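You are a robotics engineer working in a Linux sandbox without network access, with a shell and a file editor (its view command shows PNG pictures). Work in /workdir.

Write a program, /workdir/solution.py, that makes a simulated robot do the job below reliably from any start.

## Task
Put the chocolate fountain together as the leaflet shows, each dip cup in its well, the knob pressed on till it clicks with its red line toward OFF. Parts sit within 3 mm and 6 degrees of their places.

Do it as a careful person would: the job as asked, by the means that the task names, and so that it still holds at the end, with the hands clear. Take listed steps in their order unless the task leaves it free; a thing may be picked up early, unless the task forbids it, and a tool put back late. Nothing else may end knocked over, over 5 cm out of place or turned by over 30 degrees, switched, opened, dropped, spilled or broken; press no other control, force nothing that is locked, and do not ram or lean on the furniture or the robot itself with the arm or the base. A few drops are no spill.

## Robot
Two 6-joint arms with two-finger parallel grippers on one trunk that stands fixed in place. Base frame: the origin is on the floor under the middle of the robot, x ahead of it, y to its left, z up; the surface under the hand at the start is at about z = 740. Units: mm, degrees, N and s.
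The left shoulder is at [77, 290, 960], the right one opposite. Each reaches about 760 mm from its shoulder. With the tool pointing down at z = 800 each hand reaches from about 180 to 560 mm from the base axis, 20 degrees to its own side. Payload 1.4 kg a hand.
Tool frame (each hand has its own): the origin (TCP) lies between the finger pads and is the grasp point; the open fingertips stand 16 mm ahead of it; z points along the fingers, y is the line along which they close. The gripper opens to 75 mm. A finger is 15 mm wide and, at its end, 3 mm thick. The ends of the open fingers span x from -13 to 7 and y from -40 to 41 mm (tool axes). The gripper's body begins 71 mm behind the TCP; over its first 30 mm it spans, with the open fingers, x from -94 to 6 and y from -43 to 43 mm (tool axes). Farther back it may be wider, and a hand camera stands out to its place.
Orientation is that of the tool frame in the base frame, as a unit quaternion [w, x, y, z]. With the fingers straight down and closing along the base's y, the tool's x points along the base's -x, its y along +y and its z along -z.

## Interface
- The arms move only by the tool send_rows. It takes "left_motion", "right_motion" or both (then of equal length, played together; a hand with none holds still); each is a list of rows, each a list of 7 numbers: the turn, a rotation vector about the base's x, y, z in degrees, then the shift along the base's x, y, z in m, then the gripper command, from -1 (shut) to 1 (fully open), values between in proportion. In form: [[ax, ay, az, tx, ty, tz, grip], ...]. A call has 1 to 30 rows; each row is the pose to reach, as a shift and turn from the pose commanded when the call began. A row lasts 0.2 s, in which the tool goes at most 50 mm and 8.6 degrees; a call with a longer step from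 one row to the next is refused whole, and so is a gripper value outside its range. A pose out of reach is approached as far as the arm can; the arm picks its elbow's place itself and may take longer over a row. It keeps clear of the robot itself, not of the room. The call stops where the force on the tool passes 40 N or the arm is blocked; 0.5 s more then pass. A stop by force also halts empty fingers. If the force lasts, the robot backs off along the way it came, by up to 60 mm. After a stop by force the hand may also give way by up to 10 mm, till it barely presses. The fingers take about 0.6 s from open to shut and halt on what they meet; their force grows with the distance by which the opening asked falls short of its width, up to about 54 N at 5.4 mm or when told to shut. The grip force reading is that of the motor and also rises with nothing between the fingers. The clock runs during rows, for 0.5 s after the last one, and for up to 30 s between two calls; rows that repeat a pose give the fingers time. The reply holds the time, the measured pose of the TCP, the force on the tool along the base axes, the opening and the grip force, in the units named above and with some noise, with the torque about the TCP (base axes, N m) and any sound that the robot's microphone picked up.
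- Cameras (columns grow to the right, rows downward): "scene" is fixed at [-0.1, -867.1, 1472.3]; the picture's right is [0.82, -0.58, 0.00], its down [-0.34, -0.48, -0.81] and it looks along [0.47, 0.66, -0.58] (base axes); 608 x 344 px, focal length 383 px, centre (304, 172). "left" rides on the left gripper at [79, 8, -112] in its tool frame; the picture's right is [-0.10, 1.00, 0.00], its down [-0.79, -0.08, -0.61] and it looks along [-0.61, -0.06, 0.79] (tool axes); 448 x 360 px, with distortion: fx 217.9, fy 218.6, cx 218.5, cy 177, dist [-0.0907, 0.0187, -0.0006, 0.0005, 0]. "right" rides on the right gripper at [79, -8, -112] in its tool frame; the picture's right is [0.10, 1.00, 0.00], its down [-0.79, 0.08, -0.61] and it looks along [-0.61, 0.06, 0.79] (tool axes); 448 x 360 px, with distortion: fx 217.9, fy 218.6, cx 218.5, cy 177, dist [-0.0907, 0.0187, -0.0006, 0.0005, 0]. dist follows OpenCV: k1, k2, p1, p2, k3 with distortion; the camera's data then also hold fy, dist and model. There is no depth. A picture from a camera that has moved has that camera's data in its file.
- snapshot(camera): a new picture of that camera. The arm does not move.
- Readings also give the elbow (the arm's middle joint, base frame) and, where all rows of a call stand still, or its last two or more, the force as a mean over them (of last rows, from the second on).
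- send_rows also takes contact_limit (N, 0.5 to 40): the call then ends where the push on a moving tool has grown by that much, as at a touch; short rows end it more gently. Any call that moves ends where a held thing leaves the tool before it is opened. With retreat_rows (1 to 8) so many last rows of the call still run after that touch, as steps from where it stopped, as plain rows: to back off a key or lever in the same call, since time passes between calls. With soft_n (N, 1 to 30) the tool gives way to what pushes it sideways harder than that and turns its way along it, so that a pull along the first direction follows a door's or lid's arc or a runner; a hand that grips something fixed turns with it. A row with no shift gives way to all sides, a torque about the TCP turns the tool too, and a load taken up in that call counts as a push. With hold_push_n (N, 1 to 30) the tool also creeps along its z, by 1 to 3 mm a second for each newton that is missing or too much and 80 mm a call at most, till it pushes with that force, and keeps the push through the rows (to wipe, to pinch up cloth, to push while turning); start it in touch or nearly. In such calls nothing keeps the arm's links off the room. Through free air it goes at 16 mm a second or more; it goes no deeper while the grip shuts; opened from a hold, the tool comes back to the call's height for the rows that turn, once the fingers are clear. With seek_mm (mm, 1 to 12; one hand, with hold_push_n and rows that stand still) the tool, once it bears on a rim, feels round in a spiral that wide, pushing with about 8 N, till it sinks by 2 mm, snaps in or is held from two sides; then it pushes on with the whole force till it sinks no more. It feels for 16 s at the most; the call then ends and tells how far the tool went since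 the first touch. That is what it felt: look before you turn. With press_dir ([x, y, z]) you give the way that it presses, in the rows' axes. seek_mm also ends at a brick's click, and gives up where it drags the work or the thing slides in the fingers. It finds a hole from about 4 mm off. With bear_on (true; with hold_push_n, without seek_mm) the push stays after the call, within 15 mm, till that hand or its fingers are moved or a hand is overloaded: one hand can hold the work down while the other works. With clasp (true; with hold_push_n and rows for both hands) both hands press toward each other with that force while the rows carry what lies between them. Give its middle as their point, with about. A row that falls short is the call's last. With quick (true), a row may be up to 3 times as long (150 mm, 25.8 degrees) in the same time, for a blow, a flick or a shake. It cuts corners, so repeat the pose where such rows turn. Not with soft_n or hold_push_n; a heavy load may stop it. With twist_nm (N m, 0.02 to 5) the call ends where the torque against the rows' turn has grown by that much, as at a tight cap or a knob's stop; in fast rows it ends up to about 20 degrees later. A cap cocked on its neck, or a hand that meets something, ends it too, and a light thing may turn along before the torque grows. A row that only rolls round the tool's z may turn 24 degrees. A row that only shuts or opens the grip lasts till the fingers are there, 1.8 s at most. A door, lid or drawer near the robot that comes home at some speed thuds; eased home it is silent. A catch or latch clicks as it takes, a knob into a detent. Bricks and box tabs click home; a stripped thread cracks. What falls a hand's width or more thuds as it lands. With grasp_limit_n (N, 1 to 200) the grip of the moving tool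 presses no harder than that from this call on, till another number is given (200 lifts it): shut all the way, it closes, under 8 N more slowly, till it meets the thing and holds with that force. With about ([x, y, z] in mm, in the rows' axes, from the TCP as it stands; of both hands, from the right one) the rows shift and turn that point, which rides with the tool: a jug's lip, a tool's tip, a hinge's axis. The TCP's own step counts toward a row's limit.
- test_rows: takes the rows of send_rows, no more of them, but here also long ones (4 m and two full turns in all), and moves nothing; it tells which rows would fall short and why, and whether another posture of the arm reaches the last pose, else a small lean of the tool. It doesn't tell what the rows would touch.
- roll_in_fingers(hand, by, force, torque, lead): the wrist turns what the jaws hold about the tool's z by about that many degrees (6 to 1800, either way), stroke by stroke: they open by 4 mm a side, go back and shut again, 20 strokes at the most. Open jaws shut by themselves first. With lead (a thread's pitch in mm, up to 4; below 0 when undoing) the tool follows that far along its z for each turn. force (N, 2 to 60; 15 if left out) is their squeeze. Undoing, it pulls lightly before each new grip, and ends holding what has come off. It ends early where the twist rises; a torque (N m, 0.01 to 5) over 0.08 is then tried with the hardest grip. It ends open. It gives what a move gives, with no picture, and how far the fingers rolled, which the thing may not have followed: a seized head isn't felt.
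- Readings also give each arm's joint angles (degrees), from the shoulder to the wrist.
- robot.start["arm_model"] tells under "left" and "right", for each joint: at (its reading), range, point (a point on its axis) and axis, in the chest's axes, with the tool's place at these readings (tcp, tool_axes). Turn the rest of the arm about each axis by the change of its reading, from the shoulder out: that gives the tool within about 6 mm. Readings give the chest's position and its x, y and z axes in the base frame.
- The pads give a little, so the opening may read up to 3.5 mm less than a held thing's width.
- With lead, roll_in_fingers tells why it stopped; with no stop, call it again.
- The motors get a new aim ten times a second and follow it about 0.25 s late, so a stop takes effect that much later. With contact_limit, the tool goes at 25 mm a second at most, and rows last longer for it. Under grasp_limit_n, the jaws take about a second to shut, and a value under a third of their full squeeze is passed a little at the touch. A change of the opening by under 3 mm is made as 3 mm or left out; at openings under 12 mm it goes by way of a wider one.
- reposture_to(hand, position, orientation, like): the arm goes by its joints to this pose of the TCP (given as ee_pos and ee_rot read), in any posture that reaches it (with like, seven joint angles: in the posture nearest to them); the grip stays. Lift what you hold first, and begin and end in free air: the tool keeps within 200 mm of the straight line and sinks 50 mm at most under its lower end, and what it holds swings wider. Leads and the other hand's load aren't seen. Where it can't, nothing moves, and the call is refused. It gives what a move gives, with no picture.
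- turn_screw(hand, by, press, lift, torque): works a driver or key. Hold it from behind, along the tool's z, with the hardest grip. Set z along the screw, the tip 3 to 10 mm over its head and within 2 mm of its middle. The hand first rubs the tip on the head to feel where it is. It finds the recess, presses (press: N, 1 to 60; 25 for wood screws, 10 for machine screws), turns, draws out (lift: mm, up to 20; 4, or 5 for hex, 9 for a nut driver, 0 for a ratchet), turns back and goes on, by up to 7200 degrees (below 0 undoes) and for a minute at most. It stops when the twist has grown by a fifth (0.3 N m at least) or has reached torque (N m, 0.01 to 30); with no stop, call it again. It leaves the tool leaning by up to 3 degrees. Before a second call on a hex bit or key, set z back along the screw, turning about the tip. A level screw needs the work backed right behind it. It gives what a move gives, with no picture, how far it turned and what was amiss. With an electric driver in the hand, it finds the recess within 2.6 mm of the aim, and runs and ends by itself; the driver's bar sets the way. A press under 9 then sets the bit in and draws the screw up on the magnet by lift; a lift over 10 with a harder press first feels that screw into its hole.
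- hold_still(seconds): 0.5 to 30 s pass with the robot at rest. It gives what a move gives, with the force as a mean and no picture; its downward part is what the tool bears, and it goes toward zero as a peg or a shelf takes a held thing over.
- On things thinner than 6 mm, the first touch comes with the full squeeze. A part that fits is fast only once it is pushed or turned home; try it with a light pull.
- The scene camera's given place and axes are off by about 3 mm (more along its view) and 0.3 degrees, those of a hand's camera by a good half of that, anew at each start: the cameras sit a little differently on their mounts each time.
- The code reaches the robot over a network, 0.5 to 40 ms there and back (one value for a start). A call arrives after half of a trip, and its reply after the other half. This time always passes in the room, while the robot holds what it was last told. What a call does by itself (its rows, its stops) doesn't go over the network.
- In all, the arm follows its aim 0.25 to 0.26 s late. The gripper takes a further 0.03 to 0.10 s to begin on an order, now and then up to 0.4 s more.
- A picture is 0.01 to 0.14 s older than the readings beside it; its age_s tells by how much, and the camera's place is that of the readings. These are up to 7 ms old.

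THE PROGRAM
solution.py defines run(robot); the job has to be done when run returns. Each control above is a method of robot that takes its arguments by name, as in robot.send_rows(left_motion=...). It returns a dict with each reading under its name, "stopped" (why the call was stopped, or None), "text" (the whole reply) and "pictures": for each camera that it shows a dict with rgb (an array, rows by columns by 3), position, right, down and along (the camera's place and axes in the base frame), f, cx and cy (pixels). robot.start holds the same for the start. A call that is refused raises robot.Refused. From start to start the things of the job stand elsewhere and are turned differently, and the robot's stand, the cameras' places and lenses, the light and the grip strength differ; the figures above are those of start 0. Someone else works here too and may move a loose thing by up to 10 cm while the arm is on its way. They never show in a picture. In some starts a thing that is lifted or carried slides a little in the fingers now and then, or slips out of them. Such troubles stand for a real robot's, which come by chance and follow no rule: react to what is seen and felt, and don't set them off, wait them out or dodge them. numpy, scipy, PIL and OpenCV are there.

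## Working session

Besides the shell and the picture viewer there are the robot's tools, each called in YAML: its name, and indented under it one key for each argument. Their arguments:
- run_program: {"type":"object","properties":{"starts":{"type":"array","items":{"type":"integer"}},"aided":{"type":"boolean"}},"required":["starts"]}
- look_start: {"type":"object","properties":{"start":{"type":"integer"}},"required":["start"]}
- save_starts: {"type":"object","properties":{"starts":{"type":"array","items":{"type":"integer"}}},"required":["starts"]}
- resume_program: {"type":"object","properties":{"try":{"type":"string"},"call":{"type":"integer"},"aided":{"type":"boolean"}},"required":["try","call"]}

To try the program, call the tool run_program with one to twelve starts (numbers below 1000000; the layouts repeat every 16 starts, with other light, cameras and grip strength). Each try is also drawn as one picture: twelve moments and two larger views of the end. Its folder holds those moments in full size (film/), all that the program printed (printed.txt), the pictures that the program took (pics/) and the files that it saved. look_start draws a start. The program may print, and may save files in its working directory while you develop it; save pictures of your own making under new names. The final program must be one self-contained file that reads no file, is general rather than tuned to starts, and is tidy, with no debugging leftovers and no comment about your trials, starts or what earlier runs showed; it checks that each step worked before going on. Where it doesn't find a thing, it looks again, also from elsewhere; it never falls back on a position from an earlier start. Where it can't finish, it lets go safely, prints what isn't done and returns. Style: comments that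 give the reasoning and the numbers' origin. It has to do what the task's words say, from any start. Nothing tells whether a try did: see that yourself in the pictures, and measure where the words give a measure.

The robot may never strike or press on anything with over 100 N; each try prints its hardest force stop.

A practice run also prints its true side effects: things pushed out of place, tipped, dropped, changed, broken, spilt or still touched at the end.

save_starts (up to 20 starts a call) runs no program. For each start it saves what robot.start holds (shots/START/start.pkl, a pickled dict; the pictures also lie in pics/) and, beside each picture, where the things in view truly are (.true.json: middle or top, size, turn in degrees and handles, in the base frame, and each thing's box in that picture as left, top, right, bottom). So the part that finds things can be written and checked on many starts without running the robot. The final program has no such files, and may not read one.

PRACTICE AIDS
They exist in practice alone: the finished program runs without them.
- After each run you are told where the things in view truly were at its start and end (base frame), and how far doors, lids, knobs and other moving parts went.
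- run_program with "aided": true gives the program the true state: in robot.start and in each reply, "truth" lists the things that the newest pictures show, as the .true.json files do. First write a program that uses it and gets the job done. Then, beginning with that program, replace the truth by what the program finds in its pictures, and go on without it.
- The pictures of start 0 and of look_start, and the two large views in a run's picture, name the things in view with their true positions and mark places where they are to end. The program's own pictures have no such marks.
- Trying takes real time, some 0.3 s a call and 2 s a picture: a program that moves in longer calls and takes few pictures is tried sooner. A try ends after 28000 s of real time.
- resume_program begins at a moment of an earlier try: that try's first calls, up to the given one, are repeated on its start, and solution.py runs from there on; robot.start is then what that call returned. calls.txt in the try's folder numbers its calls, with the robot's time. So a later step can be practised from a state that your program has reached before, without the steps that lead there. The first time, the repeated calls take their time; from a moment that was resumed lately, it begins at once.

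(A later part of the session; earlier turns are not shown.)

```bash
cd /workdir; wc -l src/*.py; cat src/s8_job.py
```

```text
   163 src/s1_kin.py
   182 src/s2_shapes.py
   117 src/s3_picture.py
   311 src/s4_world.py
   238 src/s5_find.py
   218 src/s6_plan.py
   160 src/s7_arm.py
   655 src/s8_job.py
  2044 total


# --------------------------------------------------------------------- job

TOWER = ("basin", "long sleeve", "large tier", "short sleeve", "medium tier", "short sleeve", "small tier")
STEPS = ("knob", *WELLS, *TOWER, "auger", "crown")  # the leaflet's order
# Looking poses of the left hand (the right one mirrors them): distance and heading from the
# arm's foot, height and tilt. Together they cover all of the table that is in reach.
SURVEY = ((270, -50, 1020, 5), (270, -5, 1020, 5), (270, 40, 1020, 5),
          (440, 30, 1050, 25), (440, -5, 1050, 25), (440, -40, 1050, 25))
VIEW_CHANGES = ((0, 0, 0, 0), (40, 15, -20, 10), (-20, -10, 30, 5))
REST = (280, 35, 1040, 15)
# By about so much (mm, degrees) an arm errs anew in a posture far from those seen, and the light base is nudged.
ARM_JUMPS = np.diag([3.0, 3.0, 3.0, 1.0, 1.0, 1.0])
BASE_JUMPS = np.diag([4.0, 4.0, 0.0, 0.0, 0.0, 1.5])[[0, 1, 5]]
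NARROW = 6.0  # nearly shut fingers hide the least of the picture

# Which hand carries a part, its tilt and headings (degrees); where to if not to the seat, and how tipped.
Move = collections.namedtuple("Move", "side tilt take_heading leave_heading stop_over tip", defaults=[0.0])


def spiral(count, stretch):
    """Offsets that start at nothing and evenly fill ever more of an ellipse, each far from the one before."""
    return np.array([stretch @ about_z(137.5 * step)[:2, 0] * np.sqrt(step / count) for step in range(count)])


class Job:
    def __init__(self, robot):
        self.arms = Arms(robot, ("base", "holder", "leaflet") + STEPS)
        self.world = self.arms.world
        self.parts = self.world.things[3:]
        self.base = self.world["base"]
        self.table = None  # for each cell of the area, how surely it is bare table
        self.move = None   # the one last planned
        self.astray = False  # whether the base fitted badly when it was last in view
        self.excused = None  # the part for which that has been looked into
        self.view_changes = itertools.cycle(VIEW_CHANGES)

    # ---- looking

    def polar_pose(self, side, radius, heading, height, tilt):
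        heading = heading if side == "left" else -heading
        place = self.arms.chains[side].foot * [1, 1, 0] + about_z(heading) @ [radius, 0, height]
        return Pose(place, tool_axes(heading, tilt))

    def held(self, side):
        return next((thing for thing in self.world.known() if thing.carrier == side), None)

    def way(self, side, goal):
        load = self.held(side)
        balls = hand_balls(round(max(self.arms.gap(side), self.arms.opening[side])))
        if load:
            balls = np.vstack([balls, load_balls(load.kind, self.world.hand(side).inverse() @ self.world.pose(load))])
        legs = Planner(self.world, [load], opposite(side)).route(side, goal, balls)
        if legs is None:
            raise Unable("no way is clear")
        return legs

    def travel(self, side, goal):
        self.arms.follow({side: self.way(side, goal)})

    def rest(self, side):
        pose = self.polar_pose(side, *REST)
        if np.linalg.norm(self.world.hand(side).p - pose.p) > 25:
            self.travel(side, pose)

    def look_around(self):
        """Pictures of the whole table, from those looking poses that are clear; each time from somewhat elsewhere."""
        pictures, planner, change = [], Planner(self.world), next(self.view_changes)
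        self.arms.opening = dict.fromkeys(SIDES, NARROW)
        # The hands sweep the same way, so that they never both reach for the middle.
        for views in zip(SURVEY, SURVEY[2::-1] + SURVEY[:2:-1]):
            poses = {side: self.polar_pose(side, *np.add(view, change)) for side, view in zip(SIDES, views)}
            poses = {side: pose if planner.pose_cost(side, [pose], hand_balls(NARROW)) < 40
                     else self.polar_pose(side, *REST) for side, pose in poses.items()}
            self.arms.follow({side: self.way(side, pose) for side, pose in poses.items()}, stride=45.0)
            pictures += [self.arms.picture(side) for side in SIDES]
        self.arms.follow({side: self.way(side, self.polar_pose(side, *REST)) for side in SIDES}, stride=45.0)
        return pictures

    def survey(self):
        """Find all things. Without the base nothing can be done, and the others that stand tall must be kept clear of."""
        pictures = []
        for _ in VIEW_CHANGES:
            pictures += self.look_around()
            for side in SIDES:
                own = [picture for picture in pictures if picture.side == side]
                self.arms.table_hue[side] = table_hue(self.world, own)
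                for picture in own:
                    picture.label(self.arms.table_hue[side])
            find_all(self.world, pictures)
            self.arms.note(self.arms.reply)
            if all(thing.anchor for thing in self.world.things[:3]):
                break
        if self.base.anchor is None:
            raise Unable("the fountain's base is nowhere to be seen")
        self.take_stock(pictures)
        edge, holder = counter_edge(self.arms.robot.start["pictures"]["scene"]), self.world["holder"]
        self.world.counter = max(edge, holder.anchor.p[0] if holder.anchor else 0.0) - 5  # the auger stands in the open
        print("counter", self.world.counter)  #dbg

    def take_stock(self, pictures):
        """What follows from the things just found."""
        auger, holder, knob = (self.world[name] for name in ("auger", "holder", "knob"))
        if auger.anchor is None and holder.anchor:
            self.world.put(auger, Pose(IN_HOLDER), [1.5, 1.5, 0, 1, 1, 0], holder)
        for picture in pictures if knob.anchor and knob.carrier is None else ():
            self.read_mark(picture, knob)
        self.table = colour_map(self.world, pictures, "table", 0)

    def look_again(self):
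        """Look over the table anew, for what has been moved or dropped."""
        world = self.world
        print("  MISSING", [thing.name for thing in self.parts if thing.anchor is None])  #dbg
        for side in SIDES:
            self.rest(side)
        pictures = self.look_around()
        fit = match_each(world, pictures)
        for thing in world.things[:3]:
            if thing.anchor is None or fit.length(thing) > 50 and fit.share(thing) < 0.35 or thing is self.base and self.astray:
                print("  MOVED", thing.name, fit.share(thing))  #dbg
                find_square_thing(world, pictures, thing)
                match_each(world, pictures, [thing] if thing.anchor else [], rough=True)
        for part in self.parts:
            if part.anchor and part.name != "auger" and fit.length(part) > 25 and fit.share(part) < 0.25:
                print("  MOVED", part.name, fit.share(part), fit.length(part))  #dbg
                if part.carrier is None:
                    part.anchor = None
        find_round_parts(world, pictures, [part for part in self.parts if part.anchor is None and part.name != "auger"])
        match_each(world, pictures)
        self.astray = False
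        self.take_stock(pictures)
        self.arms.note(self.arms.reply)

    def seek(self, part):
        """Look over the table from one set of places after the other, till the part shows. Returns whether it did."""
        for _ in VIEW_CHANGES:
            self.look_again()
            if part.anchor:
                return True
        return False

    def look(self, sides, part, pictures=None):
        """Refine everything from a picture of each of these hands, and notice loose parts that are gone."""
        world = self.world
        pictures = pictures or [self.arms.picture(side) for side in sides]
        suspects = [*((side, ARM_JUMPS) for side in sides), (self.base, BASE_JUMPS)]
        if part.carrier in SIDES:  # it may have slid or swung since the last look
            world.loosen(part.slot, 0.5 * world.grip_doubt(part))
            suspects.append((part, 4 * world.grip_doubt(part)))
        fit = world.track(pictures, suspects)
        debug(self, pictures, fit, part)  #dbg
        if fit.length(self.base) > 50:
            self.astray = fit.share(self.base) < 0.3
        # A standing part fits by 0.4 or more. Of others than the one in work, bare table must show as well.
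        misfit = fit.length(part) > 30 and fit.share(part) < 0.3
        if misfit and part.carrier is world["holder"]:
            part.anchor = part.carrier = None
        for picture in pictures:
            for other in self.parts:
                if other.anchor and other.carrier is None and (other is part and misfit or fit.length(other)
                                                               and fit.share(other) < 0.4 and vacant(world, picture, other)):
                    print("  VACANT", other.name, fit.share(other))  #dbg
                    find_round_parts(world, [picture], [other])
            if part.name == "knob" and part.anchor:
                self.read_mark(picture, part)

    def check_base(self, part):
        if self.astray and self.excused is not part:
            self.excused = part
            raise Astray("the base is not where it was seen")

    def look_at_loose(self, side, part):
        """Look at a part on the table, which may have been pushed a little since it was seen."""
        picture, expected = self.arms.picture(side), self.world.pose(part).p
        if part.name != "auger":
            places = AREA.reshape(-1, 3)
            found = sightings(self.world, picture, part.kind, places[np.linalg.norm(places - expected, axis=1) < 35])
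            print("  sightings", [(place - expected, round(score, 2)) for place, score in found])  #dbg
            if found and np.linalg.norm(found[0][0] - expected) > 5:
                self.world.put(part, Pose(found[0][0], self.world.pose(part).R), 3 * ON_TABLE)
            self.world.loosen(part.slot, ON_TABLE)
        self.look([side], part, [picture])

    def read_mark(self, picture, knob):
        """Refine the direction of the knob's red line, in the knob's frame, if the picture shows its top."""
        reading = red_line(picture, self.world.camera(picture), self.world.pose(knob))
        if reading:
            angle, doubt = reading[0], reading[1] * (2.5 if knob.carrier in SIDES else 1.0)  # the fingers shade it
            print("  mark %.1f +- %.1f" % reading, "to base %.1f" % wrap(bearing(self.world.pose(knob).R @ about_z(angle)[:, 0]) - bearing(self.world.pose(self.base).R[:, 1])))  #dbg
            if knob.mark is not None and abs(wrap(angle - knob.mark[0])) < 3 * np.hypot(doubt, knob.mark[1]):
                share = knob.mark[1]**2 / (knob.mark[1]**2 + doubt**2)
                angle, doubt = knob.mark[0] + share * wrap(angle - knob.mark[0]), doubt * np.sqrt(share)
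            knob.mark = angle, doubt

    # ---- seats

    def seat(self, part):
        """The part's place in the base's frame."""
        if part.name == "knob":
            return np.array([SHAFT_X, 0.0, 26.5])
        if part.name in WELLS:
            return np.array([*WELLS[part.name], 12.0])
        if part.name == "auger":
            return np.array([HOUSING_X, 0.0, HOUSING_TOP - SPIGOT])
        below = [other for other in self.parts[:self.parts.index(part)] if other.name in TOWER]
        return np.array([HOUSING_X, 0.0, HOUSING_TOP - SPIGOT + sum(other.kind.height - SPIGOT for other in below)])

    def depth(self, part):
        """How far the part goes down from its first touch to its seat."""
        return {"knob": 11.0, "auger": 210.0, "crown": 22.0}.get(part.name, 14.0 if part.name in WELLS else SPIGOT)

    def lift(self, part):
        """How far the part has to go straight up to be clear of where it stands."""
        return 70.0 if part.name == "auger" else 25.0

    def needed_turn(self, part):
        """Degrees by which the part has to be turned; None if it is the same all round."""
        if part.name != "knob" or part.mark is None:
            return None
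        line = self.world.pose(part).R @ about_z(part.mark[0])[:, 0]
        return bearing(self.world.pose(self.base).R[:, 1]) - bearing(line)  # OFF lies along the base's y

    # ---- choosing

    def plan(self, part):
        """How to bring the part to its seat, or first to a place on the table from where that goes better."""
        kind, auger = part.kind, part.name == "auger"
        planner = Planner(self.world, [part, self.world["holder"]] if auger else [part])
        here = Site(kind, self.world.pose(part).p, taking_gap(kind), self.lift(part))
        seat = Site(kind, self.world.pose(self.base).to_world(self.seat(part)), leaving_gap(kind), self.depth(part) + 15)
        take, leave = planner.grasp_costs(here), planner.grasp_costs(seat)
        needed = self.needed_turn(part)
        steps = np.arange(len(HEADINGS))
        allowed = np.zeros(len(steps)) if needed is None else HOPELESS * (steps != round(needed / 10) % len(steps))

        def offer(site, costs, totals, further):
            step = (pair_costs(take, costs) + totals).argmin()
            side, angles = best_pair(take, costs, step)
            if needed is not None and site is seat:
                angles[2] = angles[1] + needed
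            cost, *angles = planner.polish((here, site), side, angles, rigid=needed is not None)
            return cost + totals[step] + further, Move(side, *angles, None if site is seat else site.place)

        offers = [offer(seat, leave, allowed, 0.0)]
        print("  direct", round(offers[0][0], 1), "take", take.min((1, 2)), "leave", leave.min((1, 2)))  #dbg
        detour = 20.0
        if offers[0][0] > min(BARRED, take.min() + leave.min() + detour) and not auger:
            for place in self.free_places(part, here.place, seat.place):
                site = here._replace(place=place)
                over = planner.grasp_costs(site)
                second = pair_costs(over, leave)
                offers.append(offer(site, over, [(second + np.roll(allowed, -step)).min() for step in steps], detour))
        cost, move = min(offers, key=lambda offer: offer[0])
        print("  plan", round(cost, 1), move.side, np.array(move[1:4]), move.stop_over)  #dbg
        if cost > BARRED:
            raise Unable("no grasp is in reach and clear of other things")
        return move

    def replan(self, part, move, put_down):
        """The same for a part that is in the hand already, as it now lies between the fingers."""
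        side, world, auger = part.carrier, self.world, part.name == "auger"
        planner, gap = Planner(world, [part, world["holder"]] if auger else [part]), leaving_gap(part.kind)
        seat = Site(part.kind, world.pose(self.base).to_world(self.seat(part)), gap, self.depth(part) + 15)
        moves = [move._replace(leave_heading=heading, stop_over=None) for heading in range(0, 360, 5)]
< truncated lines 276-389 >
..., eye, world.solids([part]))[0]:
                offers.append((cost + 20 * (unit(sight[:2]) @ unit(unlike[:2]))**2 + 20 * abs(sight[2] + slope) / (1.1 - slope) / 2, pose, sight))
        for cost, pose, sight in sorted(offers, key=lambda offer: offer[0])[:10]:
            try:
                print("  watch", round(cost), pose.p, sight, unlike)  #dbg
                self.travel(side, pose)
                return sight
            except Unable:
                continue
        return None

    def off_seat(self, part):
        """How far the part's foot is from its seat."""
        return self.world.pose(part).p - self.world.pose(self.base).to_world(self.seat(part))

    def over_seat(self, part, move, height, aside=(0.0, 0.0)):
        """The hand's pose that has the held part so high over its seat."""
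        needed, world = self.needed_turn(part), self.world
        heading = move.leave_heading if needed is None else bearing(world.hand(move.side).R[:, 1]) - 90 + needed
        return self.hand_for(part, move.side, world.pose(self.base).to_world(self.seat(part)) + [*aside, height], heading)

    def check_room(self, part, pose):
        """A part that has swung in the fingers is set upright by tilting the hand, which may then not fit in."""
        if Planner(self.world, [part]).pose_cost(part.carrier, [pose], hand_balls(leaving_gap(part.kind))) > 4 * BARRED:
            raise Unable("there is no room for the hand as it holds it")

    def line_up(self, part, move, eyes):
        """Hold the part just over its first touch."""
        height = self.depth(part) + 4
        for _ in range(3):
            self.arms.line(move.side, self.over_seat(part, move, height))
            self.look(eyes, part)
            self.check_room(part, self.over_seat(part, move, 0))
            if np.linalg.norm(self.off_seat(part) - height * UP) < 2.5:
                break

    def feel_in(self, part, move, asides):
        """Dip the held part at each of these offsets from its seat, till it goes in. Returns whether it did.

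        The arm is so soft that a part which lands on a rim bears on it with a few newtons
        only. The readings tell that, as the hand stays high.
        """
        arms, side, depth = self.arms, move.side, self.depth(part)
        for aside in asides:
            arms.line(side, self.over_seat(part, move, depth + 3, aside))
            a = self.off_seat(part)  #dbg
            arms.line(side, self.over_seat(part, move, depth - 8, aside), 5.0, free=False)
            print("  dip", aside, a, self.off_seat(part), arms.reply[side + "_force"])  #dbg
            if self.off_seat(part)[2] < depth - 3:
                return True
        return False

    def slide_on(self, knob, move):
        """Rest the knob on the shaft's end and slide it to and fro, ever farther out, till it drops on. Returns whether it did.

        Its bore has less play than the hand can be placed to. A little twisting keeps it from sticking.
        It trails the aim by some 3 mm, so these strokes take it from 3 mm short of the shaft to 5 mm beyond.
        """
        arms, world, side, depth = self.arms, self.world, move.side, self.depth(knob)
        touch = Pose(world.pose(self.base).to_world(self.seat(knob)) + depth * UP)
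        grip, point = touch.inverse() @ self.over_seat(knob, move, depth), world.hand(side).to_local(world.pose(knob).p)
        outward = about_z(bearing(touch.p - arms.chains[side].foot))
        poses = [touch.twisted([*outward @ [step / 14 - 0.7, 5.5 * (abs(step % 16 - 8) / 4 - 1), 0], 0, 0, 5 * np.sin(step * np.pi / 3)]) @ grip
                 for step in range(129)]
        arms.line(side, poses[0].shifted(4 * UP))
        arms.press(side, world.joints_for(side, poses[0]), point, 2.5)
        for first in range(0, 128, 8):
            print("  stroke", self.off_seat(knob) @ outward, arms.reply[side + "_force"])  #dbg
            if self.off_seat(knob)[2] < depth - 4:
                break
            arms.rub(side, poses[first:first + 9], point, 2.5)
        return self.off_seat(knob)[2] < depth - 4

    def lower(self, part, move, eyes):
        """Take a part that has entered its seat all the way down. Returns whether it got there.

        It is eased toward the middle, by 2.5 mm at most, so that the play of the tower's joints doesn't add up.
        As it lands the soft wrist gives, which pushes it 1.4 mm ahead; the aim is back by that much.
        """
        off, ahead = self.off_seat(part)[:2], about_z(move.leave_heading)[:2, 0]
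        aside = off * (1 - min(1.3, 2.5 / max(np.linalg.norm(off), 0.1))) - 1.4 * ahead
        self.arms.line(move.side, self.over_seat(part, move, -2, aside), 5.0, free=False)
        self.look(eyes, part)
        print("  down", self.off_seat(part), self.arms.reply[move.side + "_force"])  #dbg
        return self.off_seat(part)[2] < 4.5

    def sink_auger(self, auger, move, eyes):
        """Lower the auger through the tower, in steps so short that it bears lightly on what it meets.

        Its foot may catch on the ledge at each joint. It is then lifted off that and tried a little aside.
        """
        arms, side, asides = self.arms, move.side, iter(spiral(24, 4.0 * np.eye(2)))
        aside = next(asides)
        for step in itertools.count():
            height = max(self.off_seat(auger)[2] - 13, -4)
            arms.line(side, self.over_seat(auger, move, height, aside), 8.0, free=False)
            reached = self.off_seat(auger)[2]
            print("  sink", round(height, 1), aside, self.off_seat(auger), round(self.world.pose(auger).lean(), 1), arms.reply[side + "_force"])  #dbg
            if reached < 3.5:
                return
            if reached > height + 7:
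                aside = next(asides, None)
                if aside is None:
                    arms.line(side, self.over_seat(auger, move, self.depth(auger) + 15), 8.0)
                    raise Unable("it catches in the tower")
                arms.line(side, self.over_seat(auger, move, reached + 5, aside))
            if step % 2:
                self.look(eyes, auger)

    def press_knob(self, knob, move):
        """Press ever harder till it clicks. Such fits take up to 25 N; some of the push is lost to the joints' friction."""
        arms, world, side = self.arms, self.world, move.side
        q, point = world.q[side], world.hand(side).to_local(world.pose(knob).p)
        for force in (8, 14, 20, 26, 32):
            if not arms.clicked:
                arms.press(side, q, point, force)
                print("  press", force, self.off_seat(knob), arms.reply[side + "_force"])  #dbg
        arms.press(side, world.q[side], point, 0.0)
        self.look([side], knob)
        if not arms.clicked:
            raise Unable("it did not click")

    def let_go(self, part, side):
        """Open, draw back, and return a picture of the part."""
        self.arms.fingers(side, leaving_gap(part.kind))
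        self.draw_back(side)
        return self.arms.picture(side)

    def draw_back(self, side):
        """Take the open fingers off a part: back and up, as far as that is in reach."""
        hand = self.world.hand(side)
        goals = hover_pose(hand), hand.shifted(-60 * hand.R[:, 2]), hand.shifted(-35 * hand.R[:, 2])
        self.arms.line(side, max(goals, key=lambda goal: min(self.arms.chains[side].margin(self.world.joints_for(side, goal)), 0)))

    def seems_seated(self, part, pictures, seated):
        """Let the part's estimate go free, and see whether it stays in the seat. If not, it counts as loose again."""
        world = self.world
        world.put(part, seated, np.zeros(6), self.base)
        world.match(pictures, [thing for thing in world.known() if thing is not part])
        share = world.refit(pictures, part, [seated], [2, 2, 2, 3, 3, 0])
        if share < 0.6:
            share = world.refit(pictures, part, [seated.shifted(lift * UP) for lift in (0, 4, 8, 12)], [3, 3, 2, 8, 8, 0])
        print("  check", round(share, 2), self.off_seat(part), round(world.local(part).lean(), 1))  #dbg
        if share < 0.3:
            part.anchor = part.carrier = None
        elif np.linalg.norm(self.off_seat(part)) > 4 or world.local(part).lean() > 6:
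            world.put(part, world.pose(part), [1.5, 1.5, 1.5, 3, 3, 0])
        else:
            world.put(part, seated, [0.6, 0.6, 0.4, 0.4, 0.4, 0], self.base)
        return part.carrier is self.base

    def check_seat(self, part, side, picture):
        """Taking a part off again is risky, so what one picture finds amiss has to show to the other hand too."""
        seated = part.anchor
        if not self.seems_seated(part, [picture], seated):
            self.world.put(part, seated, [2, 2, 2, 3, 3, 0], self.base)
            self.watch(opposite(side), part, self.world.camera(picture).R[:, 2])
            if not self.seems_seated(part, [self.arms.picture(side) for side in SIDES], seated):
                raise Unable("it did not stay in its seat")

    def put_on(self, part, move):
        world, side, self.arms.clicked = self.world, move.side, False
        self.check_room(part, self.over_seat(part, move, 0))
        self.travel(side, self.over_seat(part, move, self.depth(part) + 15))
        eyes, sight = [side], world.hand(side).R[:, 2] - world.hand(side).R[:, 0]
        self.look(eyes, part)
        self.check_base(part)
        # The aim goes round in a spiral, in case the estimate is off. That is drawn out
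        # along the camera's line of sight, where the estimate is worst.
        tries = spiral(20, about_z(bearing(sight))[:2, :2] * [5.0, 2.2]).reshape(-1, 2, 2)
        for count, asides in enumerate(tries[:3] if part.name == "knob" else tries):
            # The other hand helps to look at the auger's far-off foot, and wherever a try has failed.
            for _ in range(2 * (count == 0) if part.name == "auger" else count == 1):
                sight = self.watch(opposite(side), part, sight, [world.joints_for(side, self.over_seat(part, move, height))
                                                                 for height in np.linspace(0, self.depth(part) + 15, 4)])
                if sight is None:
                    break
                eyes = SIDES
                world.loosen(part.slot, 2 * world.grip_doubt(part))
                self.look(eyes, part)
            self.check_room(part, self.over_seat(part, move, 0))
            self.line_up(part, move, eyes)
            entered = self.slide_on(part, move) if part.name == "knob" else self.feel_in(part, move, asides)
            if entered and (part.name == "auger" or self.lower(part, move, eyes) or self.arms.clicked):
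                break
        else:
            raise Unable("it would not go into its seat")
        if part.name == "knob":
            self.press_knob(part, move)
        if part.name == "auger":
            self.sink_auger(part, move, eyes)
        world.put(part, Pose(self.seat(part), about_z(bearing((world.pose(self.base).inverse() @ world.pose(part)).R[:, 0]))),
                  np.zeros(6), self.base)
        picture = self.let_go(part, side)
        if part.name != "auger":  # too little of it shows now; both hands have watched it go down
            self.check_seat(part, side, picture)
        self.look([side], part, [picture])

    def set_down(self, part, move):
        arms, world, side = self.arms, self.world, move.side

        def over_place(height):
            return self.hand_for(part, side, move.stop_over + height * UP, move.leave_heading, move.tip)

        self.check_room(part, over_place(0))
        self.travel(side, over_place(self.lift(part)))
        self.look([side], part)
        self.check_room(part, over_place(0))
        for height in (self.lift(part) - 12, -2):
            arms.line(side, over_place(height), 5.0, free=False)
        pose = world.pose(part)
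        if part.name == "auger":
            world.put(part, Pose(IN_HOLDER), [1.5, 1.5, 0, 1, 1, 0], world["holder"])
        else:
            world.put(part, Pose([*pose.p[:2], TABLE_Z], about_z(bearing(pose.R[:, 0]))), 1.5 * ON_TABLE)
        self.look([side], part, [self.let_go(part, side)])

    def beware(self):
        """After a stop: if an arm is at the counter's height and near it, take the counter to begin there."""
        for side in SIDES:
            x, _, z, radius = Planner(self.world).arm_balls(side, self.world.q[side], hand_balls(50)).T
            reach = (x + radius)[np.abs(z - COUNTER_Z - 20) < radius + 40].max(initial=0.0)
            if reach > self.world.counter - 80:
                self.world.counter = min(self.world.counter, reach + 15)

    def fit(self, part):
        """Bring the part to its seat. After two failures it starts afresh: it puts the part down and looks again."""
        failures, reason = 0, "it did not get to its seat"
        for _ in range(12):
            print(part.name, self.arms.reply["clock"])  #dbg
            try:
                if part.carrier in SIDES:
                    self.move = self.replan(part, self.move, put_down=failures >= 2)
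                else:
                    if part.anchor is None or failures >= 2:
                        failures = 0
                        if not self.seek(part):
                            reason = "it is nowhere to be seen standing"
                            break
                    self.move = self.plan(part)
                    self.rest(opposite(self.move.side))
                    self.take(part, self.move)
                (self.put_on if self.move.stop_over is None else self.set_down)(part, self.move)
            except Unable as trouble:
                failures, reason = failures + 1 + isinstance(trouble, Astray), trouble
                print("  UNABLE", trouble)  #dbg
                if part.carrier in SIDES and not self.gripping(part, part.carrier):
                    dropped(self, part)  #dbg
                    part.anchor = part.carrier = None
                elif isinstance(trouble, Stopped):
                    self.beware()
            if part.carrier is self.base:
                return
        raise Unable(f"the {part.name}: {reason}")

    def stand_clear(self):
        """Put down what is still held, and take both hands away."""
        for side in SIDES:
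            try:
                part = self.held(side)
                if part:
                    self.set_down(part, self.replan(part, self.move, put_down=True))
                self.rest(side)
            except Unable as trouble:
                print(f"The {side} hand could not be taken clear: {trouble}.")


def run(robot):
    job = Job(robot)
    try:
        job.survey()
        for part in job.parts:
            checkpoint(job, part)  #dbg
            job.fit(part)
    except Unable as trouble:
        print(f"Stopped at {trouble}. Not in place:", ", ".join(part.name for part in job.parts if part.carrier is not job.base))
    job.stand_clear()
```

```bash
cd /workdir; sed -n 274,392p src/s8_job.py
```

```text
                pose = self.hand_for(part, side, place, move.leave_heading, tip)
                offers.append((planner.site_cost(Site(part.kind, place, gap, self.lift(part)), side, pose) + 100,
                               move._replace(stop_over=place, tip=tip)))
        cost, move = min(offers, default=(HOPELESS, None), key=lambda offer: offer[0])
        print("  replan", round(cost, 1), move)  #dbg
        if cost > BARRED:
            raise Unable("it can't be put anywhere as it is held")
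        return move

    def free_places(self, part, here, seat):
        """A few places of bare table, well apart, that make for a short way."""
        bare = cv2.distanceTransform((self.table > 0.5).astype(np.uint8), cv2.DIST_L2, 5) * CELL
        places = AREA[::5, ::5][bare[::5, ::5] > part.kind.radius + 12]
        room = np.min([solid.distance(pose.to_local(places + 5 * UP)) for solid, pose in self.world.solids([part])], axis=0)
        reaches = np.array([np.linalg.norm((places - chain.foot)[:, :2], axis=1) for chain in self.arms.chains.values()])
        costs = (np.linalg.norm(places - here, axis=1) + np.linalg.norm(places - seat, axis=1)) / 10
        costs += np.maximum(0, 60 - room + part.kind.radius) + np.maximum(0, reaches.min(0) - 420) / 3
        costs += np.maximum(0, reaches.max(0) - 520) / 8
        costs[room < part.kind.radius + 15] = np.inf
        if self.astray:  # it may be anywhere within 100 mm
            costs += 10 * np.maximum(0.0, 280 + part.kind.radius - np.linalg.norm(places - self.world.pose(self.base).p, axis=1))
        chosen = []
        while len(chosen) < 8 and costs.min(initial=np.inf) < np.inf:
            chosen.append(places[costs.argmin()])
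            costs[np.linalg.norm(places - chosen[-1], axis=1) < 55] = np.inf
        return chosen

    # ---- handling

    def gripping(self, part, side):
        """Whether the jaws stand at the part's width. The pads give by up to 3.5 mm."""
        return -5.5 < self.arms.gap(side) - part.kind.width < 3.0

    def take(self, part, move):
        arms, world, side = self.arms, self.world, move.side

        def grasp():
            middle = world.pose(part).to_world(part.kind.grip_height * UP)
            return grasp_pose(part.kind, middle - part.kind.grip_height * UP, move.take_heading, move.tilt)

        def gone():
            return part.anchor is None or np.linalg.norm(grasp().p - planned.p) > 12

        planned, needed = grasp(), self.needed_turn(part)
        if part.name == "knob" and move.tilt > 15:  # its line reads best from straight above
            self.watch(side, part, slope=1.0)
            self.look_at_loose(side, part)
        arms.opening[side] = taking_gap(part.kind)
        self.travel(side, hover_pose(planned))
        self.look_at_loose(side, part)
        self.check_base(part)
        if gone():
            raise Unable("it is not where it was seen")
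        planned = grasp()
        if part.name == "knob" and (needed is None or abs(wrap(self.needed_turn(part) - needed)) > 8):
            raise Unable("its red line was not seen, or not rightly")
        for _ in range(3):
            arms.settle(side, grasp(), GRIP_POINT, 2.0)
            self.look([side], part)
            if gone():
                self.draw_back(side)
                raise Unable("it has gone from between the fingers")
            miss = np.linalg.norm(world.hand(side).p - grasp().p)
            if miss < 5.0:
                break
        if 2.0 < miss < 5.0:
            arms.settle(side, grasp(), GRIP_POINT, 1.5)
        arms.fingers(side, 0.0, grasp_limit_n=10 if part.name in WELLS else 200)  # a cup cracks at 25 N
        print("  gap", arms.gap(side), arms.reply[side + "_gripper_force"])  #dbg
        if not self.gripping(part, side):
            arms.fingers(side, taking_gap(part.kind))
            self.draw_back(side)
            part.anchor = None
            raise Unable("the fingers did not close on it")
        local = world.hand(side).inverse() @ world.pose(part)
        print("  local", local.to_world(part.kind.grip_height * UP) - GRIP_POINT, local.R[:, 2])  #dbg
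        local.p[1] -= local.to_world(part.kind.grip_height * UP)[1]  # the jaws centre it
        world.put(part, local, np.zeros(6), side)
        world.loosen(part.slot, 1.5 * world.grip_doubt(part))
        part.mark = part.mark and (part.mark[0], np.hypot(part.mark[1], 1.0))  # the jaws may have turned it a little
        arms.line(side, world.hand(side).shifted(self.lift(part) * UP))
        self.look([side], part)

    def hand_for(self, part, side, place, heading, tip=0.0):
        """The hand's pose that has the held part at the place: upright, or so tipped about the jaws' line."""
        hand = self.world.hand(side)
        local = hand.inverse() @ self.world.pose(part)
        up = hand.R @ local.R[:, 2]
        axes = turn(unit(np.cross(up, UP)) * np.degrees(np.arccos(np.clip(up[2], -1, 1)))) @ hand.R
        axes = about_z(heading + 90 - bearing(axes[:, 1])) @ axes @ turn([0.0, tip, 0.0])
        return Pose(place - axes @ local.p, axes)

    def watch(self, side, part, unlike=UP, postures=(), slope=0.6):
        """Bring a free hand to where it sees the part's foot, about so steeply and along another line than `unlike`.

        One camera tells a part's distance only by its size. The hand keeps clear of these
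        postures of the other arm. Returns the new line of sight, or None.
        """
        world, target = self.world, self.world.pose(part).p
        self.arms.opening[side] = NARROW
        planner = Planner(world, (), opposite(side), postures)
        offers = []
        for cost, pose in planner.viewpoints(side, target, hand_balls(NARROW)):
            eye = (pose @ world.mounts[side]).p
            sight = unit(target - eye)
            if not world.hidden(target[None] - 30 * sight, eye, world.solids([part]))[0]:
                offers.append((cost + 20 * (unit(sight[:2]) @ unit(unlike[:2]))**2 + 20 * abs(sight[2] + slope) / (1.1 - slope) / 2, pose, sight))
        for cost, pose, sight in sorted(offers, key=lambda offer: offer[0])[:10]:
            try:
                print("  watch", round(cost), pose.p, sight, unlike)  #dbg
                self.travel(side, pose)
                return sight
            except Unable:
                continue
        return None

    def off_seat(self, part):
        """How far the part's foot is from its seat."""
        return self.world.pose(part).p - self.world.pose(self.base).to_world(self.seat(part))
```

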